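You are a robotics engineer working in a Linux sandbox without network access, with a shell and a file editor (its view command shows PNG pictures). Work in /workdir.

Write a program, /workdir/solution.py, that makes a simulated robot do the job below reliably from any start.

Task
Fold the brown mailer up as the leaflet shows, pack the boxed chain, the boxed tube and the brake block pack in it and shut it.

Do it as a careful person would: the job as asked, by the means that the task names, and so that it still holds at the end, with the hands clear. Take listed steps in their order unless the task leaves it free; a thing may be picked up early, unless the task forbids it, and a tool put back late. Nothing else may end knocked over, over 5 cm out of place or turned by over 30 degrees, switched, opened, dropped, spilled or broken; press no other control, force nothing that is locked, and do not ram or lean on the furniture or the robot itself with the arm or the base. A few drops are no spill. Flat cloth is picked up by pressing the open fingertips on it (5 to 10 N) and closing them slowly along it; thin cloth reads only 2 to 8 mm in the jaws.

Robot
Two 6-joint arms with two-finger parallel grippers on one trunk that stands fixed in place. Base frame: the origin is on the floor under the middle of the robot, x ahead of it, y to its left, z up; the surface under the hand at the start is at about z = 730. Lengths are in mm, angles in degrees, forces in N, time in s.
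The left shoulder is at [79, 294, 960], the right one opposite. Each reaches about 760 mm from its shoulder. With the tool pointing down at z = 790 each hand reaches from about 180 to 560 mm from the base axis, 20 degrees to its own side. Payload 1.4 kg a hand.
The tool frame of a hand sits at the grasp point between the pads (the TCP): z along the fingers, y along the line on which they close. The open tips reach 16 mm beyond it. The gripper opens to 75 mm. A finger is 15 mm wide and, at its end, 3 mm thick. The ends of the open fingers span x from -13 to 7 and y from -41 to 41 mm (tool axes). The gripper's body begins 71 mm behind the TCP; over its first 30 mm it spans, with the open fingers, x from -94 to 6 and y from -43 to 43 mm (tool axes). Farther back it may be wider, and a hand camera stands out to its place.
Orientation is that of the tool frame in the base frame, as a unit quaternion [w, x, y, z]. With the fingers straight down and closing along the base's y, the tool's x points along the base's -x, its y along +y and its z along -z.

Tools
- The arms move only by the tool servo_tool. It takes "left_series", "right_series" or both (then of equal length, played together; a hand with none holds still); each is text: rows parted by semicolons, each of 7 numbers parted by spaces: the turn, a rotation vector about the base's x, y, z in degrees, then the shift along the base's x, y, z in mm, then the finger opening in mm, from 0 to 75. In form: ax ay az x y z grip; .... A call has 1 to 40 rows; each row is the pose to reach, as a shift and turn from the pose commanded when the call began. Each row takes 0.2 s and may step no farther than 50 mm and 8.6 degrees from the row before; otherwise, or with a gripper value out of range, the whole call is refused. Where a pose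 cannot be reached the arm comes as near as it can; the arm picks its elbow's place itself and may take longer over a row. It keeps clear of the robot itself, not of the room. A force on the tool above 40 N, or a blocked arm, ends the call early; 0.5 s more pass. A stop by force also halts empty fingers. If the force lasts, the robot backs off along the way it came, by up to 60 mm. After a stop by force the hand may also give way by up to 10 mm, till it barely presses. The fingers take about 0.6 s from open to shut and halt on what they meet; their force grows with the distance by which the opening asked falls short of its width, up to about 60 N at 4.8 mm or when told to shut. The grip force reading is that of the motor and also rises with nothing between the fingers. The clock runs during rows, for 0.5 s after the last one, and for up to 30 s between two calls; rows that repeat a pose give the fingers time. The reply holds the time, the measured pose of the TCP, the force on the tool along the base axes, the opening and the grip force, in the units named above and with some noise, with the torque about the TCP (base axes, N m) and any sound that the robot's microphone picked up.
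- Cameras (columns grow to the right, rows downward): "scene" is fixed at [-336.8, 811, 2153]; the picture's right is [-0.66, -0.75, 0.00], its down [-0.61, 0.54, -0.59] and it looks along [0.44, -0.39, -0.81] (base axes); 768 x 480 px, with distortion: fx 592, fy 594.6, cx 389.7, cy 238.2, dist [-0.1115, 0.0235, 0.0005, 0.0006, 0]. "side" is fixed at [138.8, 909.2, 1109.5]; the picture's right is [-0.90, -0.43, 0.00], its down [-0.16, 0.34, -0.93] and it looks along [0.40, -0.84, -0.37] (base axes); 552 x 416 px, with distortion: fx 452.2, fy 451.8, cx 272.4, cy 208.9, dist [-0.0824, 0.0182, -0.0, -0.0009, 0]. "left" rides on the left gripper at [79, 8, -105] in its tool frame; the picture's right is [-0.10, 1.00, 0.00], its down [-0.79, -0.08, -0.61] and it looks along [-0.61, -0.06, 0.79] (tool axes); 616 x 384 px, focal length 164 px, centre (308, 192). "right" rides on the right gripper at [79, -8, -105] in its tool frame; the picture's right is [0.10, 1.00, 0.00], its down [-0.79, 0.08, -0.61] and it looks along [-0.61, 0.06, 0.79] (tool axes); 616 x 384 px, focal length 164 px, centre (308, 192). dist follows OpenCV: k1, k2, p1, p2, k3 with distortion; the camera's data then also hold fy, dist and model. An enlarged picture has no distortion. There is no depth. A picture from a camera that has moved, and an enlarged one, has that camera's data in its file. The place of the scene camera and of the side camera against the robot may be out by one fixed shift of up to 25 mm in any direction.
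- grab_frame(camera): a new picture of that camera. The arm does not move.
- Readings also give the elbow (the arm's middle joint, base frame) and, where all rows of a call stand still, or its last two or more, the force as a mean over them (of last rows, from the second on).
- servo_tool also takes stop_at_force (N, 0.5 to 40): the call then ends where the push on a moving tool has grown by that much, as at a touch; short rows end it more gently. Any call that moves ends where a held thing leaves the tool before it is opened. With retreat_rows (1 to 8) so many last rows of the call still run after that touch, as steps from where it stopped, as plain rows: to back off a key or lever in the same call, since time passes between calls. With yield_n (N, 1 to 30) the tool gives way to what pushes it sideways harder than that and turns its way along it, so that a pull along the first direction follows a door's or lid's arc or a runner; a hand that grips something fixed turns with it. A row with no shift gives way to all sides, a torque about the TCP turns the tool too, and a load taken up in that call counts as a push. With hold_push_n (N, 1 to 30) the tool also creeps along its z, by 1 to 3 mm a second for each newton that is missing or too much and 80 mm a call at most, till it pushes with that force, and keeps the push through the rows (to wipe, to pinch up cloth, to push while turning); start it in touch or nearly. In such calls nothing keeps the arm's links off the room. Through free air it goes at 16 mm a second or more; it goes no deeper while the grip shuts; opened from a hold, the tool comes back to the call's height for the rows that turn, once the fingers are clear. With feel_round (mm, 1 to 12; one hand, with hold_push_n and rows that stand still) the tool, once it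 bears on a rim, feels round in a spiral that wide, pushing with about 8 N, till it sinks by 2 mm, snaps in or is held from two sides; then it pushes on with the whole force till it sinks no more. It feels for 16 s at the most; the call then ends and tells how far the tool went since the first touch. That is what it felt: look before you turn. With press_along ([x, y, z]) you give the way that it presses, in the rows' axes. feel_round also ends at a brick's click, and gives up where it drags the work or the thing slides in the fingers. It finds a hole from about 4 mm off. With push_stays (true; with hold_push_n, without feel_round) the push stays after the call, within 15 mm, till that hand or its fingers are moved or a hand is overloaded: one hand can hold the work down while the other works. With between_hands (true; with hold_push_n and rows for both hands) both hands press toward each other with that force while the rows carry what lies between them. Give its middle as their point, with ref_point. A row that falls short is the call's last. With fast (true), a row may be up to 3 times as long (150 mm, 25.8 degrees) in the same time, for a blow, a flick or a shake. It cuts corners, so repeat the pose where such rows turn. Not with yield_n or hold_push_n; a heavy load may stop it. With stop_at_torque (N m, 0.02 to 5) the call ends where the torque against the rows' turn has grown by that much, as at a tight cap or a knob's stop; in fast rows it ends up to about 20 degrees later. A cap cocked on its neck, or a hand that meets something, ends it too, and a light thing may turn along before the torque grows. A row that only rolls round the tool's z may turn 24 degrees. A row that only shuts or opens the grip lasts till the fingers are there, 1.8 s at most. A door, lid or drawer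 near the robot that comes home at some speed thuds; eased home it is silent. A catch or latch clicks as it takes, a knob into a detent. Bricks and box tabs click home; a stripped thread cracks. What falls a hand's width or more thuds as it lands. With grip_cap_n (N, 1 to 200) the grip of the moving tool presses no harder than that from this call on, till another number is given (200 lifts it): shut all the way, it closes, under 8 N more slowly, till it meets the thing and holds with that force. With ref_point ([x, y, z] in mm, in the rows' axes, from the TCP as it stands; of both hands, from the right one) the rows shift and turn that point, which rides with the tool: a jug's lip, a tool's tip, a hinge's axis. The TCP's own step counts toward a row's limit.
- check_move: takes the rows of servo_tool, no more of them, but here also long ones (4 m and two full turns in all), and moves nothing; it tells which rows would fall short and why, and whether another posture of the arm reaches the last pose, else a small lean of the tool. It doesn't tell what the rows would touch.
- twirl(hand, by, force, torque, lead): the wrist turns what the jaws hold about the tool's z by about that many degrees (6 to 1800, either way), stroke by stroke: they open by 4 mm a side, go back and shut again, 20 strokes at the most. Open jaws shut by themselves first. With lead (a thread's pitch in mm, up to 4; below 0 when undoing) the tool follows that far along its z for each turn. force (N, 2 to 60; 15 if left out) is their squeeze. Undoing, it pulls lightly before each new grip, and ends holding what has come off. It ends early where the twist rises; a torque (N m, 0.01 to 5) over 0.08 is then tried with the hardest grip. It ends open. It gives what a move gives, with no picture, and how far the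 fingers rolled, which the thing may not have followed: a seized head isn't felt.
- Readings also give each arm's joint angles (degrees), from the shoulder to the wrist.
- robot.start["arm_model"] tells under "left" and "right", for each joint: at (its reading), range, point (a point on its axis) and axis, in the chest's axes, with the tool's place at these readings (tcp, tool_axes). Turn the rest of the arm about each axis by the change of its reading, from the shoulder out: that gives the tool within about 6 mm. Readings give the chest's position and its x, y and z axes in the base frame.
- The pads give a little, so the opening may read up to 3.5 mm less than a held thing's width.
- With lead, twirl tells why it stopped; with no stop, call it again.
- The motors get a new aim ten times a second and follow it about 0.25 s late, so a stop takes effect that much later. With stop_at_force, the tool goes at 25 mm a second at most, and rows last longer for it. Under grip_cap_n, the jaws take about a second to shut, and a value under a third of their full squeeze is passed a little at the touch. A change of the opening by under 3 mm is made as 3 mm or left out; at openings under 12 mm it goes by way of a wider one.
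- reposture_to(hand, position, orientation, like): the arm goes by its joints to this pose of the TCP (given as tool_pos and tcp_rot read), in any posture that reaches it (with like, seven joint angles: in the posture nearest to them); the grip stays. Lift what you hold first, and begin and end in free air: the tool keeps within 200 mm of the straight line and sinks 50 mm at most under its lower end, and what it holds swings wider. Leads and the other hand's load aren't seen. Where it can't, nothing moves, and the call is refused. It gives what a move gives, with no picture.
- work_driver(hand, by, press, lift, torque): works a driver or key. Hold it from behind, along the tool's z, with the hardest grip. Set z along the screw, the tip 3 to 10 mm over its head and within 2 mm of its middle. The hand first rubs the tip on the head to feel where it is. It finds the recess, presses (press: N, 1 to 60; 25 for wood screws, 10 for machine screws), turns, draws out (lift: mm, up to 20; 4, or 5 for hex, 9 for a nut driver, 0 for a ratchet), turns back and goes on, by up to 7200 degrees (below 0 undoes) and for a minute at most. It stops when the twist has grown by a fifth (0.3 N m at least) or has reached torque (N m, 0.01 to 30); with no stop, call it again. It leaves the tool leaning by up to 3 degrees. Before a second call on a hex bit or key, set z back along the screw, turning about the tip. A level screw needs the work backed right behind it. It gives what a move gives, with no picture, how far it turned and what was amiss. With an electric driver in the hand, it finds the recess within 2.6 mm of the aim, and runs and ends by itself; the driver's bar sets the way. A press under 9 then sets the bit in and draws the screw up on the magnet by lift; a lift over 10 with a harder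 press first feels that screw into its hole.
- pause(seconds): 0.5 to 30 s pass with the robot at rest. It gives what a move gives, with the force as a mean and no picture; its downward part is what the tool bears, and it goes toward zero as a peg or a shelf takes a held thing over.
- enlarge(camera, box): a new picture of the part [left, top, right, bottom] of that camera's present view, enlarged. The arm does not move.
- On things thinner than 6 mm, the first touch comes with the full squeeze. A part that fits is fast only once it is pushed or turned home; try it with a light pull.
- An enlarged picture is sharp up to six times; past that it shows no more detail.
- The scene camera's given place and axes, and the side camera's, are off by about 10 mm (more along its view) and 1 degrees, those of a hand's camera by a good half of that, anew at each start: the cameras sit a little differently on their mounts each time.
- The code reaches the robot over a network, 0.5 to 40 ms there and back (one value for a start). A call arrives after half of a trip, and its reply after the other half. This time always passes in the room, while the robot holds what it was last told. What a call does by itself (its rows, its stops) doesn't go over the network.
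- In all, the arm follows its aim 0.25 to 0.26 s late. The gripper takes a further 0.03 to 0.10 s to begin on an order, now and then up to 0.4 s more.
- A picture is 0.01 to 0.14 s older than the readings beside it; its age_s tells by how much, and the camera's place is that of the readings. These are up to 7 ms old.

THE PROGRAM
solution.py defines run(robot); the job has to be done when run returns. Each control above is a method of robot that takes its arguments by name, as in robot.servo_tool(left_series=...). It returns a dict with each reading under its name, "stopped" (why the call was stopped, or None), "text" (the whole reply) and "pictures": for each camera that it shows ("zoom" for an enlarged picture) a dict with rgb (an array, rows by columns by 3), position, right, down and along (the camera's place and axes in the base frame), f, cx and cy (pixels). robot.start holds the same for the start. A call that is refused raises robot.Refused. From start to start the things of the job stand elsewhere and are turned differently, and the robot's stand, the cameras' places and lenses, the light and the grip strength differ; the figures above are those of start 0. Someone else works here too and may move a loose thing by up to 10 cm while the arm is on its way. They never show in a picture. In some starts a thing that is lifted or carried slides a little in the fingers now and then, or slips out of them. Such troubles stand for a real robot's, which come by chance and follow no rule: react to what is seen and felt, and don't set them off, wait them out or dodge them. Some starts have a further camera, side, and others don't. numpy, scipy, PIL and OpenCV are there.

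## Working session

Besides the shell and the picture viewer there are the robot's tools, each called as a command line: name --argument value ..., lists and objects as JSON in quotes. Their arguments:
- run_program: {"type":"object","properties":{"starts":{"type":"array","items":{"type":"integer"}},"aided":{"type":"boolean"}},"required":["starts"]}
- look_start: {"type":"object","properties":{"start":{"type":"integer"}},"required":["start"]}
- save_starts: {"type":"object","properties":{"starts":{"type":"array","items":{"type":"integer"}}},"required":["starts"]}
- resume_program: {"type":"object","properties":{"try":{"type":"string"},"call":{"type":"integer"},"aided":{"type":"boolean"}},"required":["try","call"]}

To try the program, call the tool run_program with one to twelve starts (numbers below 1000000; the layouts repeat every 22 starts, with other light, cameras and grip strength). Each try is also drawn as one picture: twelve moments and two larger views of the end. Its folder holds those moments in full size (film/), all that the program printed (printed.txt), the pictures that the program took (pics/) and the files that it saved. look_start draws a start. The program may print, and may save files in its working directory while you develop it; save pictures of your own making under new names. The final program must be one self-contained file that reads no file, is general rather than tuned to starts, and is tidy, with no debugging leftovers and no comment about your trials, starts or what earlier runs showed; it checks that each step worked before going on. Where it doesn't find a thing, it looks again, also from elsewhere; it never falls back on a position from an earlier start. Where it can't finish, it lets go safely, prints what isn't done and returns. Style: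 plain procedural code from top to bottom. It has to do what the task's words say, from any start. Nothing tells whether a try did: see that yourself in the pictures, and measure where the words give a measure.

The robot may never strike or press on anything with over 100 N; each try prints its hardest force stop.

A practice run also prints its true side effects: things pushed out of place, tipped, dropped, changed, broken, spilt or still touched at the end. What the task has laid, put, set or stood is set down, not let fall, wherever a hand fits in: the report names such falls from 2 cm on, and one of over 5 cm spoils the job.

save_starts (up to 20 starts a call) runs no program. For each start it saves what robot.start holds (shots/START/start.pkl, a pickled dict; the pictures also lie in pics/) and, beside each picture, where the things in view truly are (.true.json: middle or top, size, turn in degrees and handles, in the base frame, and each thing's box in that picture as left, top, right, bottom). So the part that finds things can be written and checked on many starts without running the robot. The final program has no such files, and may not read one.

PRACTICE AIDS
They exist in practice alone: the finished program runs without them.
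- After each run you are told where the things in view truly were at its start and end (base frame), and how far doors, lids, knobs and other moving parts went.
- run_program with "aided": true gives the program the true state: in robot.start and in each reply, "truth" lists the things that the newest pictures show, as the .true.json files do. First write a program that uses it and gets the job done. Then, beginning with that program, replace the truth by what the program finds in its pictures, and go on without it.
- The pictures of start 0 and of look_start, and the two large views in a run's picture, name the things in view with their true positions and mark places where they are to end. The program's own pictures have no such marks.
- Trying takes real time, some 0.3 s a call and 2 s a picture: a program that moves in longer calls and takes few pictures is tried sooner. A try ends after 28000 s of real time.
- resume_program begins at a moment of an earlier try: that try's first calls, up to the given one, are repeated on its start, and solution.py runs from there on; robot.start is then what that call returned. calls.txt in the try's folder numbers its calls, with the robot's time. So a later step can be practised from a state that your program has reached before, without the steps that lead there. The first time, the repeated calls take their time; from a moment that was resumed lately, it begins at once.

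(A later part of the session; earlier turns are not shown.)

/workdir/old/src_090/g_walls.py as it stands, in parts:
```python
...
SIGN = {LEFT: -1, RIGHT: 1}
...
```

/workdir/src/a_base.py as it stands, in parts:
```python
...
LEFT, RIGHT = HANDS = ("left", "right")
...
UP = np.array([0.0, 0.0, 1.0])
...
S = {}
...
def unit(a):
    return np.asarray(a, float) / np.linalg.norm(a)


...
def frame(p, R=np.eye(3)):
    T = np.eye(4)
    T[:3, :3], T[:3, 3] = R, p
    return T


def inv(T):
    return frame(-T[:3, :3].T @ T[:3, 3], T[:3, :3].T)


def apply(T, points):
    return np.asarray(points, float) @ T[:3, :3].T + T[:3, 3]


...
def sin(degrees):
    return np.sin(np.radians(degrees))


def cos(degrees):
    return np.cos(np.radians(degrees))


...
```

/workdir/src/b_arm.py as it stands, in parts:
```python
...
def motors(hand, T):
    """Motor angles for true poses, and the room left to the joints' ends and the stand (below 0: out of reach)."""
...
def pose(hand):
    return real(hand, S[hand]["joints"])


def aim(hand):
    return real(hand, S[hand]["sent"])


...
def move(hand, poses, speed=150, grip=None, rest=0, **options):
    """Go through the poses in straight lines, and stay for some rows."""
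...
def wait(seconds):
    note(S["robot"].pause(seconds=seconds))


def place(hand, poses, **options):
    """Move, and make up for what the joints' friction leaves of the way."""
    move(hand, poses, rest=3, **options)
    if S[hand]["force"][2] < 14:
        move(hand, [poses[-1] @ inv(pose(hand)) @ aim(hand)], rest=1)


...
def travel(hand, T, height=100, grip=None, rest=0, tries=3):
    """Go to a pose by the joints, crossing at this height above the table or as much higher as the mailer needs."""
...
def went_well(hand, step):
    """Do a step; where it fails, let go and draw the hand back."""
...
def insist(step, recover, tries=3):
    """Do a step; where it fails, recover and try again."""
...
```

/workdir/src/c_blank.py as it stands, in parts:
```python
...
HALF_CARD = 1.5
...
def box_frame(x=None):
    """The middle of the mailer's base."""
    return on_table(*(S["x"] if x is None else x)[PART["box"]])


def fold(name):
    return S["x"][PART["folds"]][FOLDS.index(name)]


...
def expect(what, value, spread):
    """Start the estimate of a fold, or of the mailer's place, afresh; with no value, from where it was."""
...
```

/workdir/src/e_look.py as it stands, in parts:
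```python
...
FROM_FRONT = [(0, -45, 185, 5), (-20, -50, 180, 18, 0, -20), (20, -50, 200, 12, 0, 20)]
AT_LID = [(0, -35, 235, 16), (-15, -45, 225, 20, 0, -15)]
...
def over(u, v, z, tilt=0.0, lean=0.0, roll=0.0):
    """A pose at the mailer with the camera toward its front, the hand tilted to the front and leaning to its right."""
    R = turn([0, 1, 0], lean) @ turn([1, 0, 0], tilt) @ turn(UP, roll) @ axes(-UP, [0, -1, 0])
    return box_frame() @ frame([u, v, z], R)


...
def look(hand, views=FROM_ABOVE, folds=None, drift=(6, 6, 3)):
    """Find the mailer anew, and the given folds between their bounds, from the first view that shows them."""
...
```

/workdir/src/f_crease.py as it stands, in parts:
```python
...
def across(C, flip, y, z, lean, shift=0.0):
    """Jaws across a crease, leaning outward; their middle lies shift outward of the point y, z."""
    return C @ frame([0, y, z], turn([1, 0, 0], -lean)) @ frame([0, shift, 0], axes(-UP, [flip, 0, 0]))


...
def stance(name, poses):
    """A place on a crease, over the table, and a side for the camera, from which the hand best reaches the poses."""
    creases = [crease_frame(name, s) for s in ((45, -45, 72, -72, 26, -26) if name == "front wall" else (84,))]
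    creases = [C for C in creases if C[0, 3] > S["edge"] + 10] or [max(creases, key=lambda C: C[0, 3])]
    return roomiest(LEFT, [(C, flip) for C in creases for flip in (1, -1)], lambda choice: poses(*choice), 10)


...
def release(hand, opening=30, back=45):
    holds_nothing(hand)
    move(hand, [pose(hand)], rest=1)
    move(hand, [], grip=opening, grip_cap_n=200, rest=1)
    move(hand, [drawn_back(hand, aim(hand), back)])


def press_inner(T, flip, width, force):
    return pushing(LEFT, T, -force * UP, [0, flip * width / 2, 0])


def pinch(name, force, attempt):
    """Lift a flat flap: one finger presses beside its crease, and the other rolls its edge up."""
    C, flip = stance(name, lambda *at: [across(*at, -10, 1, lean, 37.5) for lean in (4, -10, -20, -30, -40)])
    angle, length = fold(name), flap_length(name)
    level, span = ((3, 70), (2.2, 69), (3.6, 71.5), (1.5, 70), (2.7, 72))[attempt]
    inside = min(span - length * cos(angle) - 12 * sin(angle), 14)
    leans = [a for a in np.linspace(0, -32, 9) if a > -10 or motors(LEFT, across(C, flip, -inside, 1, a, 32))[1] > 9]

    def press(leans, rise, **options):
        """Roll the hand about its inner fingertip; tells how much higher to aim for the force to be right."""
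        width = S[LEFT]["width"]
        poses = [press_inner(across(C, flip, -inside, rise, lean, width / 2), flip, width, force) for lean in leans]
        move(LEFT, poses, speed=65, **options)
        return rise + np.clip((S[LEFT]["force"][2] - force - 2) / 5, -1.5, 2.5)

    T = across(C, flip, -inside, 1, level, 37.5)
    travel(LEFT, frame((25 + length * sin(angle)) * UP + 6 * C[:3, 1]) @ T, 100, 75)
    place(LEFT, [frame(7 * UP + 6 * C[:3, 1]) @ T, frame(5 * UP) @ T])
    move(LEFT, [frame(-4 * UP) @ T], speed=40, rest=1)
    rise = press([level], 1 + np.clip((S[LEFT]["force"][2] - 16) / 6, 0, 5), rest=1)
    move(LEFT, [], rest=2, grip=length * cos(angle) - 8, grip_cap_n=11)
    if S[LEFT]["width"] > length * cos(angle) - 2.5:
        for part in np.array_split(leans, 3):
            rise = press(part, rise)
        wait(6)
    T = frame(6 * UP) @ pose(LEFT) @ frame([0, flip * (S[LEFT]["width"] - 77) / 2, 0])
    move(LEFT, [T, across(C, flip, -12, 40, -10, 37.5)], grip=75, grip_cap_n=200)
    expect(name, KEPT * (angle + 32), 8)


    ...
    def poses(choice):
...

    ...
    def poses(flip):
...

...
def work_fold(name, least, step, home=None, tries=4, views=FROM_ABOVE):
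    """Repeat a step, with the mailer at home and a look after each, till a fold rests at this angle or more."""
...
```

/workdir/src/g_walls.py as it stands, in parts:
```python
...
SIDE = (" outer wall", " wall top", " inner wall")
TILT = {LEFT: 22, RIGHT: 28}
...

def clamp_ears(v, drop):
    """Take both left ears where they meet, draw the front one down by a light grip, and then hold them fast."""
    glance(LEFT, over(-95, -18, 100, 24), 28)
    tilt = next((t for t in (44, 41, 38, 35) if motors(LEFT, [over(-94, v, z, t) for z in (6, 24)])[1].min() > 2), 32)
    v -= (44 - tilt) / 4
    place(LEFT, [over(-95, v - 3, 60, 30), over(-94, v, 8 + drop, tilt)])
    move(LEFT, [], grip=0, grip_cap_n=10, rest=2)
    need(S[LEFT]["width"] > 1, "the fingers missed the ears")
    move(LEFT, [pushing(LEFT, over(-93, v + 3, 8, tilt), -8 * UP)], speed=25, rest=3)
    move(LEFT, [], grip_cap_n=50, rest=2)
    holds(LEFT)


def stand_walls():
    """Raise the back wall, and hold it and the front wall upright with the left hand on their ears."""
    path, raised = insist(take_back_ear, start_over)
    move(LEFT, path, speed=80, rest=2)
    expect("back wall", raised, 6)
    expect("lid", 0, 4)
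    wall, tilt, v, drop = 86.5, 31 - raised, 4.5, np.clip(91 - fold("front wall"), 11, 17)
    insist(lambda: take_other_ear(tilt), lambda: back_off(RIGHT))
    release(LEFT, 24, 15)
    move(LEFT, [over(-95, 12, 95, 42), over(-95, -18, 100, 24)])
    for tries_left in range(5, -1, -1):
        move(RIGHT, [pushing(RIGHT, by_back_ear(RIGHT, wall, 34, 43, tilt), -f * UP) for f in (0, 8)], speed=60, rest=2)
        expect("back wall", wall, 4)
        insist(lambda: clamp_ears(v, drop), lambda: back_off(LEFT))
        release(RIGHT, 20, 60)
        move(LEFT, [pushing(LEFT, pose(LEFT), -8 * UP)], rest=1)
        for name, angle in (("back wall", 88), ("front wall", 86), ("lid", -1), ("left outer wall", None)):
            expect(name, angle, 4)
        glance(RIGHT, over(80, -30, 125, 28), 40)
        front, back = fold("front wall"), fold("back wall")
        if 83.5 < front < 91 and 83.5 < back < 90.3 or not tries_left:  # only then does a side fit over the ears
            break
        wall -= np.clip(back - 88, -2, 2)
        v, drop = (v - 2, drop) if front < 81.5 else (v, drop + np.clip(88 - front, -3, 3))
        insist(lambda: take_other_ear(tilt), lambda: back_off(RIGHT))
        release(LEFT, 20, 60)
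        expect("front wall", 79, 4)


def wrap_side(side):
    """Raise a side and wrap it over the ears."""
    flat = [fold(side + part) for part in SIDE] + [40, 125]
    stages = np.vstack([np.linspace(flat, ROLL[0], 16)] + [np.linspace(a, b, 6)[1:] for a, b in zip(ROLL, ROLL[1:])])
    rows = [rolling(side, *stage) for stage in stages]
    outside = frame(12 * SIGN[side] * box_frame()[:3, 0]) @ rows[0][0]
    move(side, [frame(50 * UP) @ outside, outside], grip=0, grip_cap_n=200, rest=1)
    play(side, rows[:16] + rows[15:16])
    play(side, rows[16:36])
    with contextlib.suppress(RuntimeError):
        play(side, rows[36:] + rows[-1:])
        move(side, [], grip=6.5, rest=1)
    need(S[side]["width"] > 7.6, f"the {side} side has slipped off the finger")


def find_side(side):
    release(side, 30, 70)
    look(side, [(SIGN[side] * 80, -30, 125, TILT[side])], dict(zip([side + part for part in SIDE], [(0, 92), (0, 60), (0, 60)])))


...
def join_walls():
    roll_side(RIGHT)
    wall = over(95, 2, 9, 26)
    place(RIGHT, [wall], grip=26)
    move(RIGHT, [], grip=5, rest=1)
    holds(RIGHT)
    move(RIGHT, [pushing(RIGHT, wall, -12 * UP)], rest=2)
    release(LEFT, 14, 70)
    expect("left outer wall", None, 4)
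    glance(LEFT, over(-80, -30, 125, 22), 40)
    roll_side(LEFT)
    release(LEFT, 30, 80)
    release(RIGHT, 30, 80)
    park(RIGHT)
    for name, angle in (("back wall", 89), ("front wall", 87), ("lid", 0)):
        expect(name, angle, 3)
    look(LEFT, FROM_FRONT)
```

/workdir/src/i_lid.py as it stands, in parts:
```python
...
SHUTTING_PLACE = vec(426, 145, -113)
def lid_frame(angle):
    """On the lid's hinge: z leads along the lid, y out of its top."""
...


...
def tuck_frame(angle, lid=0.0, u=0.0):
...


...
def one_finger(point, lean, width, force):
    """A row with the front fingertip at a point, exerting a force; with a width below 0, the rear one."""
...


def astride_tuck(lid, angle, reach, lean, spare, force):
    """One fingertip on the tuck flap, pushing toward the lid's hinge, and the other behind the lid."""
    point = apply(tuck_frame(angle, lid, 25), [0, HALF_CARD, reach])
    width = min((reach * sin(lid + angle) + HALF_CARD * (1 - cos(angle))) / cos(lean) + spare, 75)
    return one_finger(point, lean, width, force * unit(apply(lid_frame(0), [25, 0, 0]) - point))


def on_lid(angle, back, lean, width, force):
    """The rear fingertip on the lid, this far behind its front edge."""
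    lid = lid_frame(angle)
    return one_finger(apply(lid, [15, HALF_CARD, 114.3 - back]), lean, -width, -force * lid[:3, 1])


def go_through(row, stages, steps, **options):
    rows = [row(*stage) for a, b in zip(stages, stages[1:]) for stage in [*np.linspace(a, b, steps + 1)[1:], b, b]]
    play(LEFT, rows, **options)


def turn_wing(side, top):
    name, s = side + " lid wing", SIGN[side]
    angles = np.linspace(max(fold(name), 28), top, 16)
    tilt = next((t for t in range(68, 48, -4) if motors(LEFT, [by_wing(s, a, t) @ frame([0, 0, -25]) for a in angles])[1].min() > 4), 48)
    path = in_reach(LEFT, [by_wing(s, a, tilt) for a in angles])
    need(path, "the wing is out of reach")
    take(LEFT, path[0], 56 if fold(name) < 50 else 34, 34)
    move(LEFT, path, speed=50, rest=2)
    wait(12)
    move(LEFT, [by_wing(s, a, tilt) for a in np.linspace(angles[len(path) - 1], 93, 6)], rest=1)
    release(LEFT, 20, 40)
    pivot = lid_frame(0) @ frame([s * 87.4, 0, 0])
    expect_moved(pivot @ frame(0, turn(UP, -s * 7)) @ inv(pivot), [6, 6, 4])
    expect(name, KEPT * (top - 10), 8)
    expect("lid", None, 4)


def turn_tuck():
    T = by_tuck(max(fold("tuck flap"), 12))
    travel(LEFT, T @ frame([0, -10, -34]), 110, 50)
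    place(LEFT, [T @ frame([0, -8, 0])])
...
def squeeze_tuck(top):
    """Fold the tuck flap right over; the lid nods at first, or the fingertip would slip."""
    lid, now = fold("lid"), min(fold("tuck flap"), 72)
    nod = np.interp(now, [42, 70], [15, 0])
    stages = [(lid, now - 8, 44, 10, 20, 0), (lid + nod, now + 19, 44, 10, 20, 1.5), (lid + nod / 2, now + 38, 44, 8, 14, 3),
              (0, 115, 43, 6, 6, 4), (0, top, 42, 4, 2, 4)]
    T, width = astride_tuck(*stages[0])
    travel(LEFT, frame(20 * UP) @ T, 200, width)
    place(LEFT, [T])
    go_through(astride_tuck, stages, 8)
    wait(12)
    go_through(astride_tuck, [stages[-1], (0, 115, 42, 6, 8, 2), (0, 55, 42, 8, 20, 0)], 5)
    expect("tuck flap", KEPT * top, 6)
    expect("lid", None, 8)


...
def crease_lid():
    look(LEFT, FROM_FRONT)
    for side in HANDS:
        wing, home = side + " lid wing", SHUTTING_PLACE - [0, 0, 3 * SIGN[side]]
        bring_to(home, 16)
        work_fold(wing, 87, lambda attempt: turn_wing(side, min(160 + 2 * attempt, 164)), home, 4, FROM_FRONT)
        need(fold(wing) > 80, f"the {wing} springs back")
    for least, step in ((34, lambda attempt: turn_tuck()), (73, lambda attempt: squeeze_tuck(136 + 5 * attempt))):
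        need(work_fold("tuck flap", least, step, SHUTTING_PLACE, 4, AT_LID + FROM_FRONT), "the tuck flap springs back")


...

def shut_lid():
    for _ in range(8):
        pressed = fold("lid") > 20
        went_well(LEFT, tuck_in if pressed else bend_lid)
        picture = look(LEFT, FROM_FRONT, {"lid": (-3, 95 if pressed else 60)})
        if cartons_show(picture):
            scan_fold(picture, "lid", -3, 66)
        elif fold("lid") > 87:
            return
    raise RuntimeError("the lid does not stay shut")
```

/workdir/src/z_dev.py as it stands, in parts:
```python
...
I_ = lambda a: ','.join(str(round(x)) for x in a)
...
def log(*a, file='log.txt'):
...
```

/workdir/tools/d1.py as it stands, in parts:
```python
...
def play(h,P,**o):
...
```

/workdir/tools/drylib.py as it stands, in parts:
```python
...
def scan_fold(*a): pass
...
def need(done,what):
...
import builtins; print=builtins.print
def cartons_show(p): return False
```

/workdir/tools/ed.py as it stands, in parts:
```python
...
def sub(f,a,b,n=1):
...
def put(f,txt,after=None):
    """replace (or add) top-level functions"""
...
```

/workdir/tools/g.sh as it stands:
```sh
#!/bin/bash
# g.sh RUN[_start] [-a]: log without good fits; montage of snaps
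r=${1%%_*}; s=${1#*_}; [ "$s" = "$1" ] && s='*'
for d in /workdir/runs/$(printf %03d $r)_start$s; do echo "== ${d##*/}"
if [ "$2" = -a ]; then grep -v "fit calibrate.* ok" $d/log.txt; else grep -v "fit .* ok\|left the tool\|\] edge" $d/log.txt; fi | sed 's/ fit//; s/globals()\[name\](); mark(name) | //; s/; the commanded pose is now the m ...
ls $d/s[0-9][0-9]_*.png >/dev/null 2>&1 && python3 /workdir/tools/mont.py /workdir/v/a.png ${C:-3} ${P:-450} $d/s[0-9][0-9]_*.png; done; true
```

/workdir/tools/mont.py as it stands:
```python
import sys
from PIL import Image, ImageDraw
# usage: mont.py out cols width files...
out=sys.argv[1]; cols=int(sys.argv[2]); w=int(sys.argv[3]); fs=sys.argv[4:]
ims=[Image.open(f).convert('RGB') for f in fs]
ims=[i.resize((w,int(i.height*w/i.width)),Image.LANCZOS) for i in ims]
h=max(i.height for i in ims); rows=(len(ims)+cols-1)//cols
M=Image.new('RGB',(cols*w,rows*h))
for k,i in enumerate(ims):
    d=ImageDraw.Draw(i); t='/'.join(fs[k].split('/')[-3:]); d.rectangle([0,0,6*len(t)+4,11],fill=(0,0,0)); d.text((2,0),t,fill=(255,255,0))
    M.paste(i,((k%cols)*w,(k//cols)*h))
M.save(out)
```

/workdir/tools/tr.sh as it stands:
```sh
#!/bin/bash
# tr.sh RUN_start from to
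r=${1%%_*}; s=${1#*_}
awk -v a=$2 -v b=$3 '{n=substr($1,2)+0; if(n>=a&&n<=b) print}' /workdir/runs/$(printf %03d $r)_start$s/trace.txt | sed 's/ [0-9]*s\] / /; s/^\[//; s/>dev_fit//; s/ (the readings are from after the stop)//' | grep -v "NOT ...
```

```bash
cd /workdir; W=170 tools/g.sh 91_21 -a | grep -v "NOTE stopped" | head -30; tools/tr.sh 91_21 60 85 | cut -c1-150; cat tools/w1.py | head -30
```

```text
== 091_start21
[5 5s] survey l ok 19/89:-0.34 82/117:0.22 err-10,-1,2
[45 68s] MARK survey real 73 M315,225,-109 
[45 68s] edge 175.0 [-1.5 -0.   0.6  1.1 -0.7 -2.7  0.2  4.5 -7.4 -0.7  0.6  0.5  1.6 -1.8  0.3] [ 1.1  0.6 -0.3 -0.8  1.6  0.9  7.8  5.5 -6.   0.2 -0.1  0.2 -1.6  1.7  0
[47 71s] look l ok 97/121:0.28 err-4,6,1
[54 82s] look l ok 96/122:0.25 err-5,5,1
[61 92s] look l ok 94/124:0.22 err-5,7,1
[65 99s] PRINT setback: the left hand does not reach [227. 210. 725.]
[70 105s] look l ok 58/77:0.25 err-5,8,1
[70 105s] look l ok 89/116:0.24 err-5,7,1
[74 112s] PRINT setback: the left hand does not reach [228. 210. 725.]
[79 118s] look l ok 59/77:0.27 err-5,9,1
[79 118s] look l ok 90/116:0.24 err-5,8,1
[83 125s] PRINT setback: the left hand does not reach [227. 211. 724.]
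[88 131s] look l ok 57/76:0.25 err-5,8,1
[88 131s] look l ok 89/115:0.24 err-5,8,1
[92 138s] PRINT setback: the left hand does not reach [231. 209. 725.]
[97 145s] look l ok 57/77:0.24 err-5,8,1
[97 145s] look l ok 88/116:0.24 err-5,8,1
[101 152s] PRINT setback: the left hand does not reach [230. 210. 725.]
[106 158s] look l ok 58/77:0.25 err-5,8,1
[106 158s] look l ok 89/116:0.25 err-5,8,1
[110 165s] PRINT setback: the left hand does not reach [228. 211. 724.]
[115 171s] look l ok 56/75:0.25 err-5,9,1
[115 171s] look l ok 88/114:0.24 err-5,8,1
[119 178s] PRINT setback: the left hand does not reach [229. 210. 725.]
[124 184s] look l ok 56/74:0.25 err-5,9,1
[124 184s] look l ok 87/113:0.24 err-5,8,1
[128 192s] PRINT setback: the left hand does not reach [228. 211. 724.]
[133 198s] look l ok 57/77:0.24 err-5,8,1
60 look>travel l @-3,-7,159 z0,10 F0,2,0 w75.0 g0
61 fit look l ok 94/124:0.22 err-5,7,1
62 pinch>travel l @45,-96,27 z0,2 F0,-1,2 w75.0 g0
63 pinch>place l @46,-89,5 z0,3 F-1,-4,2 w75.0 g0
64 pinch>place l @46,-86,6 z0,3 F1,-2,2 w75.0 g0
65 raise_flap>pinch l @44,-92,1 z0,2 F4,3,30 w74.9 g0
65 PRINT setback: the left hand does not reach [227. 210. 725.]
66 crease_front>back_off l @46,-88,2 z0,3 F-1,-3,8 w74.9 g0
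67 crease_front>back_off l @46,-88,2 z0,3 F1,-2,7 w74.9 g0
68 crease_front>back_off l @44,-93,50 z0,2 F1,5,-3 w75.0 g0
69 look>travel l @-1,-99,149 z0,15 F1,-4,-4 w75.0 g0
70 fit look l ok 58/77:0.25 err-5,8,1
70 fit look l ok 89/116:0.24 err-5,7,1
71 pinch>travel l @45,-99,27 z0,1 F1,1,3 w75.0 g0
72 pinch>place l @46,-90,5 z0,2 F0,-3,2 w75.0 g0
73 pinch>place l @46,-88,6 z0,2 F-1,-4,2 w75.0 g0
74 raise_flap>pinch l @45,-89,1 z0,2 F1,1,25 w74.9 g0
74 PRINT setback: the left hand does not reach [228. 210. 725.]
75 crease_front>back_off l @45,-88,2 z-1,2 F-1,-3,9 w74.9 g0
76 crease_front>back_off l @45,-88,2 z-1,2 F0,-2,10 w74.9 g0
77 crease_front>back_off l @45,-90,51 z-1,2 F0,2,-3 w75.0 g0
78 look>travel l @-1,-98,151 z-1,15 F2,3,-2 w75.0 g0
79 fit look l ok 59/77:0.27 err-5,9,1
79 fit look l ok 90/116:0.24 err-5,8,1
80 pinch>travel l @45,-98,27 z0,3 F0,-1,3 w75.0 g0
81 pinch>place l @46,-87,5 z0,4 F0,-4,2 w75.0 g0
82 pinch>place l @46,-87,5 z0,4 F-1,-4,2 w75.0 g0
83 raise_flap>pinch l @44,-91,0 z0,2 F3,-1,29 w74.9 g0
83 PRINT setback: the left hand does not reach [227. 211. 724.]
84 crease_front>back_off l @46,-89,2 z0,3 F0,0,12 w74.9 g0
85 crease_front>back_off l @46,-89,2 z0,3 F1,-1,13 w74.9 g0
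# feasible homes for the creasing steps
exec(open('/workdir/tools/lib.py').read())
runs=[d.split('/')[-1].replace('0','',1).replace('_start','_') for d in sorted(glob.glob('/workdir/runs/09[0]_*')+glob.glob('/workdir/runs/089_*'))]
def best(choices,poses): return max(motors(L,poses(c))[1].min() for c in choices)
def rooms():
    o={}
    S['x'][33:49]=0; expect('front wall',77,1)
    for side in HANDS:
        n=side+' front ear'; o['ear'+side[0]]=best((1,-1),lambda f:[ear_grip(n,0,f)@frame([0,0,-35])]+[ear_grip(n,a,f) for a in np.linspace(0,155,12)])
        s=SIGN[side]; pivot = box_frame() @ frame([s * 98.3, 0, HALF_CARD])
        def poses(flip):
            *approach, held = by_front_wall(88, -20 * s * flip, 0, flip)
            return approach + [pivot @ frame(0, turn([0, s, 0], a)) @ inv(pivot) @ held for a in np.linspace(0, 65, 12)]
        o['tip'+side[0]]=best((1,-1),poses)
        C=crease_frame(side+' back ear',84)
        o['be'+side[0]]=best((1,-1),lambda f:under_edge(C,f,25)+[faces(C,f,117,40),across(C,f,-48,1,-22,37.5)])
    o['fw']=best([(crease_frame('front wall',s),f) for s in (45,-45) for f in (1,-1)],lambda c:under_edge(*c,10)+[faces(*c,a,40) for a in (110,120,134)])
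    return o
for x in (330,345,360,375,390):
  for y,yaw in ((300,-90),(300,-100),(300,-80),(275,-90),(325,-90)):
    O=[]
    for r in runs:
        load(r+':survey'); expect('box',[x,y,yaw],1); o=rooms(); o['free']=free_space(footprint()); O.append(o)
    print(x,y,yaw,*[f"{k}:{min(o[k] for o in O):.0f}/{np.median([o[k] for o in O]):.0f}" for k in O[0]])
```

```bash
cd /workdir; cat tools/ed.py; cat tools/build.py; cat tools/d1.py | head -60; sed -n '/^def lines_of/,/^def /p;/^def scan_fold/,/^def /p' src/c_blank.py src/d_see.py
```

```text
import re
def sub(f,a,b,n=1):
    p='/workdir/src/'+f+'.py'; s=open(p).read(); assert s.count(a)>=1,(f,a); assert n!=1 or s.count(a)==1,('many',a); open(p,'w').write(s.replace(a,b))
def put(f,txt,after=None):
    """replace (or add) top-level functions"""
    p='/workdir/src/'+f+'.py'; s=open(p).read().rstrip('\n')+'\n\n\n'
    for body in re.split(r'\n\n\n(?=def )',txt.strip('\n')):
        name=re.match(r'def (\w+)',body)[1]; m=re.search(rf'^def {name}\(.*?\n\n\n',s,re.S|re.M)
        if m: s=s[:m.start()]+body+'\n\n\n'+s[m.end():]
        elif after: m=re.search(rf'^def {after}\(.*?\n\n\n',s,re.S|re.M); s=s[:m.end()]+body+'\n\n\n'+s[m.end():]
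        else: s+=body+'\n\n\n'
        after=name
    open(p,'w').write(s.rstrip('\n')+'\n')
def drop(f,*names):
    p='/workdir/src/'+f+'.py'; s=open(p).read().rstrip('\n')+'\n\n\n'
    for name in names:
        s,n=re.subn(rf'^def {name}\(.*?\n\n\n','',s,count=1,flags=re.S|re.M); assert n,name
    open(p,'w').write(s.rstrip('\n')+'\n')
import sys,glob,base64,zlib,pickle
parts=sorted(glob.glob('/workdir/src/*.py'))+[a for a in sys.argv[1:] if a.endswith('.py')]
txt='\n\n'.join(open(p).read() for p in parts)
res=None
for a in sys.argv[1:]:
    if '=' in a: txt+='\n'+a+'\n'
    elif ':' in a:
        run,name=a.split(':'); run,_,st=run.partition('_'); d=glob.glob(f'/workdir/runs/{int(run):03d}_start{st or "*"}')[0]
        if name.isdigit():
            states,free=pickle.load(open(f'{d}/states.pkl','rb')); n,s=pickle.loads(states[int(name)]); s['free']=free; b=pickle.dumps((n,s))
        else: b=open(f'{d}/mark_{name}.pkl','rb').read()
        res=name
        txt+='\nRESUME=%r\n'%base64.b64encode(zlib.compress(b))
        print('resume',d.split('/')[-1],pickle.loads(b)[0])
    elif not a.endswith('.py'): txt+='\nSTAGES=%r\n'%a
txt+='\nRESUME_AT=%r\n'%res
open('/workdir/solution.py','w').write(txt)
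compile(txt,'solution.py','exec')
exec(open('/workdir/tools/drylib.py').read())
GAPS='-g' in sys.argv
play0=play
def play(h,P,**o):
    play0(h,P,**o)
    if h==R and P[-1][1]==0 and ('pick' in where() or 'put' in where()): S[h]['width']=S[DEV['name']][1][1]
def patches(p,n): return [0]
def fit_carton(p,patch,T,size,spread): return 0,0,T
em0=expect_moved
def expect_moved(*a): em0(*a); S['x'][30:33]+=rng.normal(size=3)*[6,6,2]
pick0=pick
def pick(n): DEV['name']=n; return pick0(n)
for n in [int(a) for a in sys.argv[1:] if a.isdigit()] or range(20):
    begin(FakeRobot(n)); TT=truth_of(n); m=TT['brown mailer']; S['edge']=EDGE_X[n]; DEV['rows']=0
    rng=np.random.default_rng(n)
    for k in (0,15): S['x'][k:k+6]=rng.normal(size=6)*[1,.5,.7,2,1,2]
    def fit_mailer(*a):
        if len(a)>2 and a[2]>200: expect('box',[*m['centre'][:2],m['yaw']],1)
        return True
    def spot_carton(p,k):
        if k not in S: S[k]=frame(9*UP)@on_table(*TT[k]['centre'][:2],TT[k]['yaw']),CARTONS[k]
        return True
    try:
        for f in 'survey crease_front crease_sides to_work_place stand_walls join_walls pack crease_lid shut_lid'.split(): globals()[f]()
    except RuntimeError as e: print(f,e)
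    print(n,round(DEV['rows']*.2),tight(1))
def lines_of(names):
    """Which lines lie on these panels or on those that hang on them."""
    family = set(names)
    for name, (parent, *_) in PANELS.items():
        if parent in family:
            family.add(name)
    return np.array([name in family for name in PANELS])[LINE_PANEL]


def scan_fold(picture, name, low, high):
def scan_fold(picture, name, low, high):
    """Try a fold at every angle between these, and expect it at the one that the picture bears out best."""
    image, x, wanted = card_image(picture), S["x"].copy(), lines_of([name])

    def score(angle):
        x[PART["folds"].start + FOLDS.index(name)] = angle
        found = line_peaks(picture, image, x, 8, wanted)
        if found is None:
            return 0
        use, _, places, clear, noise = found
        matched = (clear * np.exp(-0.5 * (places / (noise[:, None] + 1)) ** 2)).max(1)
        return np.where(LINE_KIND[use] == FLUTES, 2 * matched - 1, matched - 0.3).sum()

    expect(name, max(np.arange(low, high + 1, 2.0), key=lambda angle: score(angle) - 0.01 * abs(angle - fold(name))), 3)
```

```bash
cd /workdir
cat > /tmp/e.py <<'EOF'
import sys; sys.path.insert(0,'/workdir/tools')
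from ed import *
# walls
s=open('/workdir/src/g_walls.py').read()
m=re.search(r'^def rolling\(.*?\n\n\n',s,re.S|re.M); body=m[0]; s=s.replace(body,''); s=s.replace('def wrap_side(',body+'def wrap_side(')
open('/workdir/src/g_walls.py','w').write(s)
put('g_walls','''
def leave_ears():
    release(LEFT, 16, 0)
    move(LEFT, [over(-95, 2, 70, 30)])
''',after='clamp_ears')
sub('g_walls','over(-93, v + 3, 8, tilt)','over(-94, v + 5, 8, tilt)')
sub('g_walls','86.5, 31 - raised, 4.5,','86.5, 31 - raised, 2.5,')
sub('g_walls','''        if 83.5 < front < 91 and 83.5 < back < 90.3 or not tries_left:  # only then does a side fit over the ears
''','''        least = min(82.5 + tries_left, 85)
        if least < front < 91 and least < back < 90.5 or not tries_left:  # only then does a side fit over the ears
''')
sub('g_walls','''        v, drop = (v - 2, drop) if front < 81.5 else''','''        v, drop = (v - 1.5, drop) if front < 84 else''')
sub('g_walls','''        release(LEFT, 20, 60)
''','''        leave_ears()
''')
sub('g_walls','''    release(LEFT, 14, 70)
''','''    leave_ears()
''')
put('g_walls','''
def seat_tabs(side, v, squeeze):
    """Squeeze the double wall and drag it down; where the tabs jam on the base, take it lower."""
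    for z in (36, 20, 14):
        place(side, [over(SIGN[side] * 95, v, z, TILT[side])])
        move(side, [], grip=0, grip_cap_n=squeeze, rest=1)
        shut = S[side]["width"] < 11
        if shut or z < 20:
            with contextlib.suppress(RuntimeError):
                move(side, [over(SIGN[side] * 95, v, max(z - 22, 0), TILT[side])], speed=20, rest=1)
        move(side, [], grip=26, grip_cap_n=200, rest=1)
        if shut:
            return


def roll_side(side):
    """Wrap a side over the ears and work its tabs into their slots."""
    clicks = S["clicks"]
    insist(lambda: wrap_side(side), lambda: find_side(side))
    move(side, [], grip=26, rest=1)
    for v, squeeze in ((-10, 10), (-10, 14), (-22, 18), (2, 14), (-10, 20), (-10, 8), (-16, 20)):
        if S["clicks"] < clicks + 2:
            seat_tabs(side, v, squeeze)
    need(S["clicks"] > clicks, f"the {side} tabs do not click in")
    for part, angle in zip(SIDE, (90, 81, 98)):
        expect(side + part, angle, 1)
    for part in (" front ear", " back ear"):
        expect(side + part, 90, 0)
''',after='find_side')
# pinch
sub('f_crease','''    C, flip = stance(name, lambda *at: [across(*at, -10, 1, lean, 37.5) for lean in (4, -10, -20, -30, -40)])
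''','''    def poses(C, flip, leans):
        return [press_inner(across(C, flip, -10, 1, lean, 35), flip, 70, push) for lean in leans for push in (0, force)]

    C, flip = stance(name, lambda *at: poses(*at, (4, -10, -20, -30, -40)))
''')
sub('f_crease','''motors(LEFT, across(C, flip, -inside, 1, a, 32))[1] > 9]''','''(motors(LEFT, poses(C, flip, [a]))[1] > [9, 0]).all()]''')
# lid
put('i_lid','''
def astride_tuck(lid, angle, reach, lean, spare, force):
    """One fingertip on the tuck flap, pushing toward the lid's hinge, and the other behind the lid."""
    point, hinge = apply(tuck_frame(angle, lid, 20), [0, HALF_CARD, reach]), lid_frame(lid)
    depth = max(reach * sin(angle) / cos(lid - lean), reach * sin(lid + angle - lean))
    push = force * unit(apply(hinge, [20, 0, 0]) - point) - np.interp(lid, [40, 65], [0, 1.5]) * hinge[:3, 1]
    return one_finger(point, lean, min(depth + HALF_CARD * (1 - cos(angle)) + spare, 75), push)


def tuck_in():
    """Lower the lid with the tuck flap squeezed toward it, so that this goes in behind the front wall."""
    lid, tuck = min(fold("lid"), 48), min(fold("tuck flap"), 80)
    stages = [(lid - 3, tuck - 8, 40, 5, 18, 0), (lid + 2, 85, 40, 8, 10, 2), (46, 103, 40, 12, 3, 3), (47, 117, 40, 15, 0, 2.5),
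              (58, 117, 40, 26, 0, 2.5), (68, 117, 40, 36, 0, 2.5)]
    T, width = astride_tuck(*stages[0])
    travel(LEFT, frame(20 * UP) @ T, 170, width)
    place(LEFT, [T])
    go_through(astride_tuck, stages, 6, grip_cap_n=15)
    go_through(on_lid, [(68, 40, 36, 44, 2), (70, 40, 24, 48, 2), (73, 38, 15, 62, 3), (80, 36, 5, 70, 3)], 6)
    press_lid(80)


def press_lid(angle):
    """Press the lid home from this angle, and hold it there till its crease has set."""
    go_through(on_lid, [(angle, 36, 5, 70, 3), (90, 35, 5, 70, 5)], 8)
    for _ in range(7):
        if S[LEFT]["force"][2] < 12:
            move(LEFT, [frame(-2.5 * UP) @ aim(LEFT)], rest=2)
    wait(20)
    move(LEFT, [frame(z * UP) @ pose(LEFT) for z in (0, 60)], speed=50, grip_cap_n=200)
    expect("lid", 88, 6)
    expect("tuck flap", 90, 4)


def press_again():
    travel(LEFT, on_lid(64, 36, 5, 70, 0)[0], 160, 70)
    press_lid(64)
''')
sub('i_lid','apply(lid, [15, HALF_CARD','apply(lid, [20, HALF_CARD')
sub('i_lid','''(lid + nod / 2, now + 38, 44, 8, 14, 3),
              (0, 115, 43, 6, 6, 4), (0, top, 42, 4, 2, 4)]''','''(lid + nod / 2, now + 38, 44, 8, 14, 3),
              (0, top, 43, 6, 2, 4)]''')
sub('i_lid','[stages[-1], (0, 115, 42, 6, 8, 2), (0, 55, 42, 8, 20, 0)]','[stages[-1], (0, 90, 42, 6, 8, 2), (0, 45, 42, 8, 20, 0)]')
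sub('i_lid','(73, lambda attempt: squeeze_tuck(136 + 5 * attempt))','(57, lambda attempt: squeeze_tuck(112 + 5 * attempt))')
put('i_lid','''
def shut_lid():
    for _ in range(8):
        pressed = fold("lid") > 20
        went_well(LEFT, press_again if fold("lid") > 69 else tuck_in if pressed else bend_lid)
        picture = insist(lambda: look(LEFT, FROM_FRONT, {"lid": (-3, 95 if pressed else 60)}), expect_lid_open, 2)
        if cartons_show(picture):
            scan_fold(picture, "lid", -3, 66)
        elif fold("lid") > 87:
            return
        if fold("lid") < 69:
            scan_fold(picture, "tuck flap", 50, 85)
    raise RuntimeError("the lid does not stay shut")
''')
put('i_lid','''
def expect_lid_open():
    expect("lid", 54, 8)
    expect("tuck flap", 64, 8)
''',after='cartons_show')
EOF
python3 /tmp/e.py; tools/tr.sh 91_56 544 556 | cut -c1-150
cat > exp/x1.py <<'EOF'
def go_through(row, stages, steps, **options):
    for a, b in zip(stages, stages[1:]):
        play(LEFT, [row(*stage) for stage in [*np.linspace(a, b, steps + 1)[1:], b, b]], **options)
        b0 = list(b); T = inv(box_frame()) @ row(*b0)[0]
        log('stage', b, 'aim', I_(T[:3, 3]), round(row(*b0)[1], 1), file='trace.txt')
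def squeeze_only():
    work_fold("tuck flap", 57, lambda attempt: squeeze_tuck(112 + 5 * attempt), SHUTTING_PLACE, 4, AT_LID + FROM_FRONT)
EOF
python3 tools/d1.py 0 21 2>&1 | tail -5; python3 tools/build.py exp/x1.py squeeze_only,shut_lid,after 91_56:547
```

```text
544 turn_tuck>release l @0,35,198 z0,47 F1,-6,-1 w24.0 g0
545 turn_tuck>release l @-1,11,230 z0,48 F0,5,1 w24.0 g0
546 look>travel l @-1,-33,235 z0,16 F0,-7,-3 w0.0 g40
547 fit look l ok 76/96:0.29 err6,-14,-2 LID=3 TF=44
547 fit look l ok 88/114:0.28 err6,-14,-2
548 squeeze_tuck>travel l @25,51,237 z0,11 F3,-10,-4 w48.5 g0
549 squeeze_tuck>place l @25,50,215 z0,10 F0,4,2 w48.5 g0
550 squeeze_tuck>place l @25,51,217 z0,10 F2,-7,-2 w48.5 g0
551 squeeze_tuck>go_through l @26,48,151 z0,5 F1,-10,3 w34.3 g0 BW=89 LID=-0 TF=135
552 squeeze_tuck>wait l @26,48,150 z0,5 F1,-9,2 w34.3 g1
553 squeeze_tuck>go_through l @25,54,206 z0,8 F0,-5,-3 w56.6 g0 LID=0 TF=81
554 look>travel l @0,-35,234 z0,15 F-1,-2,-2 w0.0 g40
555 fit look l ok 70/90:0.28 err6,-14,-2 LID=1 TF=82
555 fit look l ok 86/111:0.29 err6,-15,-2 TF=80
555 MARK crease_lid real 1772 M427,161,-112 FW=89 LFE=90 LIW=95 LLW=90 LWT=84 LID=0 RFE=90 RIW=99 RLW=87 RWT=80 TF=81
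556 bend_lid>travel l @15,33,188 z0,2 F0,1,2 w74.9 g0
  File "/workdir/tools/d1.py", line 14, in <module>
    begin(FakeRobot(n)); TT=truth_of(n); m=TT['brown mailer']; S['edge']=EDGE_X[n]; DEV['rows']=0
          ~~~~~~~~~^^^
  File "<string>", line 4, in __init__
FileNotFoundError: [Errno 2] No such file or directory: '/workdir/shots/21/start.pkl'
resume 091_start56 547
```

```bash
cd /workdir; python3 tools/d1.py 0 8 12 2>&1 | tail -5; python3 tools/build.py exp/x1.py squeeze_only,shut_lid,after 91_56:547
```

```text
0 945 {}
8 1000 {}
12 976 {}
resume 091_start56 547
```

resume_program --try "091_start56" --call 547 --aided true

```text
start 56: the program ran to its end; ended at 1291 s after 43 calls; force stops 0; side effects: none; picture: runs/092_start56/film.png
truly, at the start (base frame, mm): brown mailer middle [353.0, 157.0, 731.0], turned -103.0 degrees; boxed chain middle [497.0, -308.0, 749.0], turned -67.0 degrees; brown mailer inside top [357.0, 156.0, 733.0], turned -103.0 degrees; boxed tube middle [574.0, -278.0, 755.0], turned -70.0 degrees; brake block pack middle [427.0, -336.0, 748.0], turned -68.0 degrees; brown mailer right outer wall middle [325.0, 32.0, 731.0], turned to -0.0 degrees (shut 90.0, open 0.0); brown mailer right wall top middle [317.0, -1.0, 731.0], turned to 0.0 degrees (shut 90.0, open 0.0); brown mailer right front ear middle [240.0, 59.0, 731.0], turned to -0.0 degrees (shut 90.0, open 0.0); brown mailer right back ear middle [412.0, 20.0, 731.0], turned to 0.0 degrees (shut 90.0, open 0.0); brown mailer front wall middle [266.0, 177.0, 731.0], turned to 0.0 degrees (shut 90.0, open 0.0); brown mailer right inner wall middle [310.0, -34.0, 731.0], turned to 0.0 degrees (shut 90.0, open 0.0); brown mailer back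 wall middle [441.0, 137.0, 731.0], turned to -0.0 degrees (shut 90.0, open 0.0); brown mailer right lid wing middle [503.0, 11.0, 731.0], turned to 0.0 degrees (shut 90.0, open 0.0); brown mailer lid middle [526.0, 118.0, 731.0], turned to -0.0 degrees (shut 90.0, open 0.0); brown mailer left outer wall middle [382.0, 283.0, 731.0], turned to -0.0 degrees (shut 90.0, open 0.0); brown mailer left front ear middle [295.0, 295.0, 731.0], turned to -0.0 degrees (shut 90.0, open 0.0)
truly, at the end (base frame, mm): brown mailer middle [434.0, 158.0, 731.0], turned -112.0 degrees; boxed chain middle [430.0, 162.0, 743.0], turned -22.0 degrees; brown mailer inside top [437.0, 156.0, 733.0], turned -112.0 degrees; boxed tube middle [411.0, 107.0, 749.0], turned -22.0 degrees; brake block pack middle [458.0, 213.0, 742.0], turned -21.0 degrees; brown mailer left front ear middle [439.0, 258.0, 761.0], turned to 89.5 degrees (shut 90.0, open 0.0); bicycle spares board middle [499.0, -308.0, 734.0], turned -68.0 degrees; brown mailer left wall top middle [470.0, 246.0, 793.0], turned to 83.9 degrees (shut 90.0, open 0.0); brown mailer left outer wall middle [471.0, 249.0, 762.0], turned to 89.6 degrees (shut 90.0, open 0.0); brown mailer left lid wing middle [467.0, 238.0, 768.0], turned to 89.9 degrees (shut 90.0, open 0.0); brown mailer left inner wall middle [468.0, 242.0, 763.0], turned to 95.3 degrees (shut 90.0, open 0.0); brown mailer front wall middle [379.0, 180.0, 762.0], turned to 89.4 degrees (shut 90.0, open 0.0); brown mailer tuck flap middle [382.0, 179.0, 761.0], turned to 88.1 degrees (shut 90.0, open 0.0); brown mailer left back ear middle [499.0, 234.0, 760.0], turned to 89.5 degrees (shut 90.0, open 0.0); brown mailer lid middle [434.0, 158.0, 790.0], turned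 to 91.5 degrees (shut 90.0, open 0.0); brown mailer right front ear middle [367.0, 82.0, 761.0], turned to 89.5 degrees (shut 90.0, open 0.0)
truly, parts that move: brown mailer right outer wall turns from 90 (shut) to 0 (open) degrees: -0 at the start, -0 to 90.4 on the way, 89.6 at the end; brown mailer right wall top turns from 90 (shut) to 0 (open) degrees: 0 at the start, 0 to 98 on the way, 80.2 at the end; brown mailer right front ear turns from 90 (shut) to 0 (open) degrees: -0 at the start, -0.5 to 152 on the way, 89.5 at the end; brown mailer right back ear turns from 90 (shut) to 0 (open) degrees: 0 at the start, 0 to 156.9 on the way, 89.5 at the end; brown mailer front wall turns from 90 (shut) to 0 (open) degrees: 0 at the start, 0 to 127.6 on the way, 89.4 at the end; brown mailer right inner wall turns from 90 (shut) to 0 (open) degrees: 0 at the start, 0 to 111.1 on the way, 99 at the end; brown mailer back wall turns from 90 (shut) to 0 (open) degrees: -0 at the start, -0.1 to 91.3 on the way, 91.3 at the end; brown mailer right lid wing turns from 90 (shut) to 0 (open) degrees: 0 at the start, 0 to 157.7 on the way, 89 at the end
```

```bash
cd /workdir; tools/tr.sh 92_56 547 600 | cut -c1-150
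```

```text
548 squeeze_tuck>travel l @19,50,236 z0,10 F1,-9,-4 w46.6 g0 M427,161,-112 BW=90 FW=89 LIW=95 LLW=90 LWT=84 LID=2 RBE=90 RFE=90 RIW=99 RLW=87 ROW=90 R
549 squeeze_tuck>place l @20,49,214 z0,10 F-1,8,2 w46.6 g0
550 squeeze_tuck>place l @20,52,218 z0,10 F1,-8,-3 w46.6 g0
551 squeeze_tuck>go_through l @18,20,187 z0,11 F0,8,4 w60.5 g0 BW=91 LID=12 TF=70
551 stage (np.float64(16.56658327567967), np.float64(63.06554506676982), 44, 10, 20, 1.5) aim 19,18,187 62.1
552 squeeze_tuck>go_through l @20,30,181 z0,9 F1,-8,2 w60.5 g0 LID=7 TF=83
552 stage (np.float64(9.6198542757073), np.float64(82.06554506676983), 44, 8, 14, 3) aim 18,33,179 59.0
553 squeeze_tuck>go_through l @20,43,166 z0,7 F1,-9,1 w44.9 g0 BW=90 LID=0 TF=111
553 stage (0, 112, 43, 6, 2, 4) aim 17,49,162 45.4
554 squeeze_tuck>wait l @20,43,166 z0,7 F1,-9,1 w44.9 g1
555 squeeze_tuck>go_through l @20,45,182 z0,6 F2,-10,-1 w50.9 g0 LID=-0 TF=90
555 stage (0, 90, 42, 6, 8, 2) aim 18,46,180 51.7
556 squeeze_tuck>go_through l @18,56,213 z0,8 F1,-10,-5 w49.9 g0 LID=0 TF=66
556 stage (0, 45, 42, 8, 20, 0) aim 20,55,211 50.4
557 look>travel l @0,-34,234 z0,15 F-1,5,1 w0.0 g40 LFE=90
558 fit look l ok 73/92:0.29 err6,-14,-2 FW=89 BW=90 TF=67 LFE=90 LBE=90 LOW=90 LWT=81 LIW=97 LLW=91 RFE=90 RBE=90 ROW=90 RWT=82 RIW=98 RLW=87
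558 fit look l ok 89/112:0.30 err6,-14,-2 TF=65
558 MARK squeeze_only real 1791 M427,161,-112 BW=90 FW=89 LFE=90 LIW=95 LLW=90 LWT=84 LID=0 RIW=99 RLW=87 RWT=80 TF=66
559 bend_lid>travel l @21,31,188 z0,2 F1,-1,1 w74.9 g0
560 bend_lid>go_through l @21,30,164 z0,2 F0,1,2 w74.9 g0
560 stage (-4, 12, 2, 75, 0) aim 20,30,163 75
561 bend_lid>go_through l @20,-8,148 z0,12 F0,8,1 w74.9 g0 M422,163,-113 BW=91 LID=12
561 stage (20, 14, 12, 75, 1.5) aim 20,-20,147 75
562 bend_lid>go_through l @19,-44,120 z0,20 F2,3,2 w74.9 g0 M421,163,-113 LID=39
562 stage (45, 16, 20, 75, 2) aim 20,-56,115 75
563 bend_lid>go_through l @19,-64,90 z0,20 F3,-3,2 w74.9 g0 LID=62 RLW=88
563 stage (66, 18, 20, 75, 2) aim 20,-73,86 75
564 bend_lid>wait l @19,-64,90 z0,20 F3,-2,2 w74.9 g0
565 bend_lid>go_through l @18,-28,134 z0,20 F2,-5,-1 w74.9 g0 FW=90 LID=35
565 stage (33, 16, 20, 75, 0) aim 20,-28,133 75
566 shut_lid>bend_lid l @20,-25,212 z0,21 F-2,0,-2 w74.9 g0 LID=32 TF=63
567 look>travel l @1,-43,185 z0,5 F0,-4,0 w0.0 g37
568 fit look l ok 42/57:0.22 err6,-13,-2 LID=36
568 fit look l ok 59/77:0.27 err5,-13,-2 TF=59
569 tuck_in>travel l @19,-13,186 z0,4 F-1,7,0 w58.3 g0
570 tuck_in>place l @18,-13,168 z0,5 F0,-1,3 w58.3 g0
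571 tuck_in>place l @20,-13,166 z0,5 F-1,3,1 w58.3 g0
572 tuck_in>go_through l @18,-15,137 z0,8 F-1,5,1 w58.3 g1 LID=38 TF=86
572 stage (np.float64(37.0), 85, 40, 8, 10, 2) aim 18,-7,139 56.9
573 tuck_in>go_through l @18,-19,113 z0,12 F1,-2,0 w52.8 g1 M422,163,-113 BW=90 LID=49 TF=102
573 stage (46, 103, 40, 12, 3, 3) aim 18,-6,117 51.8
574 tuck_in>go_through l @19,-12,109 z0,16 F1,-3,0 w44.4 g1 M433,158,-112 LID=51 TF=104
574 stage (47, 117, 40, 15, 0, 2.5) aim 18,-6,111 44.2
575 tuck_in>go_through l @19,-20,94 z0,26 F0,4,0 w44.4 g1 LID=61 TF=103
575 stage (58, 117, 40, 26, 0, 2.5) aim 18,-16,96 44.2
576 tuck_in>go_through l @19,-23,81 z0,37 F2,-1,5 w44.4 g1 M434,158,-112 LID=68 TF=105
576 stage (68, 117, 40, 36, 0, 2.5) aim 18,-22,81 44.2
577 tuck_in>go_through l @20,-32,80 z1,24 F1,-5,4 w47.5 g0 BW=91 LID=71 TF=103
577 stage (70, 40, 24, 48, 2) aim 20,-41,75 48
578 tuck_in>go_through l @19,-43,77 z0,15 F-1,1,1 w63.1 g1 LID=73 RLW=89 TF=102
578 stage (73, 38, 15, 62, 3) aim 19,-56,73 62
579 tuck_in>go_through l @19,-51,74 z0,5 F0,-3,1 w70.8 g1 LID=79 TF=99
579 stage (80, 36, 5, 70, 3) aim 18,-61,72 70
580 press_lid>go_through l @18,-54,60 z0,5 F1,-2,4 w70.8 g0 FW=89 LID=88 TF=92
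580 stage (90, 35, 5, 70, 5) aim 17,-64,57 70
581 tuck_in>press_lid l @19,-54,58 z0,5 F0,0,4 w70.8 g1 LID=90 TF=90
582 tuck_in>press_lid l @18,-54,56 z0,5 F0,3,7 w70.8 g0 LID=91 TF=88
583 tuck_in>press_lid l @18,-54,55 z0,5 F-1,-1,12 w70.8 g0
584 tuck_in>press_lid l @19,-54,55 z0,5 F-2,-2,18 w70.6 g0 LID=92
585 press_lid>wait l @19,-54,55 z0,5 F-3,-2,17 w70.6 g0
586 tuck_in>press_lid l @19,-53,113 z1,5 F-1,0,-4 w70.8 g0
587 look>travel l @0,-45,186 z0,5 F1,-7,-2 w0.0 g41
588 fit look l ok 60/73:0.31 err4,-14,-3 LID=88 TF=90
588 fit look l ok 85/102:0.34 err4,-14,-3 LID=93
588 MARK shut_lid real 1917 M434,158,-112 FW=89 LFE=90 LIW=95 LLW=90 LWT=84 LID=92 RFE=90 RIW=99 RLW=89 RWT=80 TF=88
589 park>travel l @-191,-248,200 z0,0 F-4,3,2 w0.0 g41 LBE=90 LOW=90
590 after>wait l @-191,-249,200 z0,0 F-3,3,2 w0.0 g41
590 END M434,158,-112 FW=89 LBE=90 LFE=90 LIW=95 LLW=90 LOW=90 LWT=84 LID=92 RFE=90 TF=88
590 MARK after real 1923 M434,158,-112 FW=89 LBE=90 LFE=90 LIW=95 LLW=90 LOW=90 LWT=84 LID=92 RFE=90 TF=88
590 real time 1923
```

```bash
cd /workdir; cat > /tmp/e.py <<'EOF'
import sys; sys.path.insert(0,'/workdir/tools')
from ed import *
put('i_lid','''
def tuck_in():
    """Lower the lid with the tuck flap squeezed toward it, so that this goes in behind the front wall."""
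    lid, tuck = min(fold("lid"), 53), min(fold("tuck flap"), 80)
    stages = [(lid - 3, tuck - 8, 42, 0, 22, 0), (lid / 2 + 26, 78, 42, -1, 20, 1), (52, 94, 42, -1, 2, 2.5),
              (53, 120, 42, 7, 0, 1.5), (68, 120, 42, 22, 0, 1)]
    T, width = astride_tuck(*stages[0])
    travel(LEFT, frame(20 * UP) @ T, 170, width)
    place(LEFT, [T])
    go_through(astride_tuck, stages, 7, grip_cap_n=15)
    go_through(on_lid, [(68, 58, 22, 55, 2), (71, 56, 12, 66, 2), (76, 54, 3, 75, 3)], 6)
    press_lid(76)


def press_again():
    travel(LEFT, on_lid(60, 54, 3, 75, 0)[0], 160, 75)
    press_lid(60)
''')
sub('i_lid','[(angle, 36, 5, 70, 3), (90, 35, 5, 70, 5)]','[(angle, 54, 3, 75, 3), (90, 48, 0, 75, 5)]')
sub('i_lid','squeeze_tuck(112 + 5','squeeze_tuck(115 + 5')
EOF
python3 /tmp/e.py; sed -i 's/112 + 5/115 + 5/' exp/x1.py; cat tools/drylib.py | grep -n -A14 "def tight"; sed -i 's/tight(1))/tight(int(__import__("os").environ.get("T",1))))/' tools/d1.py; T=8 python3 tools/d1.py 0 8 12 2>&1 | tail -5; python3 tools/build.py exp/x1.py squeeze_only,shut_lid,after 91_56:547
```

```text
24:def tight(n=6):
25-    r={k:v for k,v in ROOM.items() if v<n}; ROOM.clear(); return r
26-import builtins; print=builtins.print
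27-def cartons_show(p): return False
0 943 {'park>travel': 1, 'travel': 7, 'look>travel': 6, 'bend>grab': 1, 'bend': 4, 'take_back_ear>take': 2, 'turn_wing>take': 1, 'turn_wing>release': 4, 'turn_tuck': 3}
8 998 {'travel': 6, 'calibrate>travel': 4, 'look>travel': 3, 'bend>grab': 1, 'bend': 5, 'take_back_ear>take': 1, 'pick>travel': 4, 'turn_wing>take': 3, 'turn_wing>release': 2, 'turn_tuck': 4}
12 973 {'park>travel': 6, 'look>travel': 5, 'bend>grab': 2, 'bend': 6, 'take_back_ear>take': 2, 'pick>travel': 2, 'turn_wing>take': 1, 'turn_wing>release': 4, 'turn_tuck': 5}
resume 091_start56 547
```

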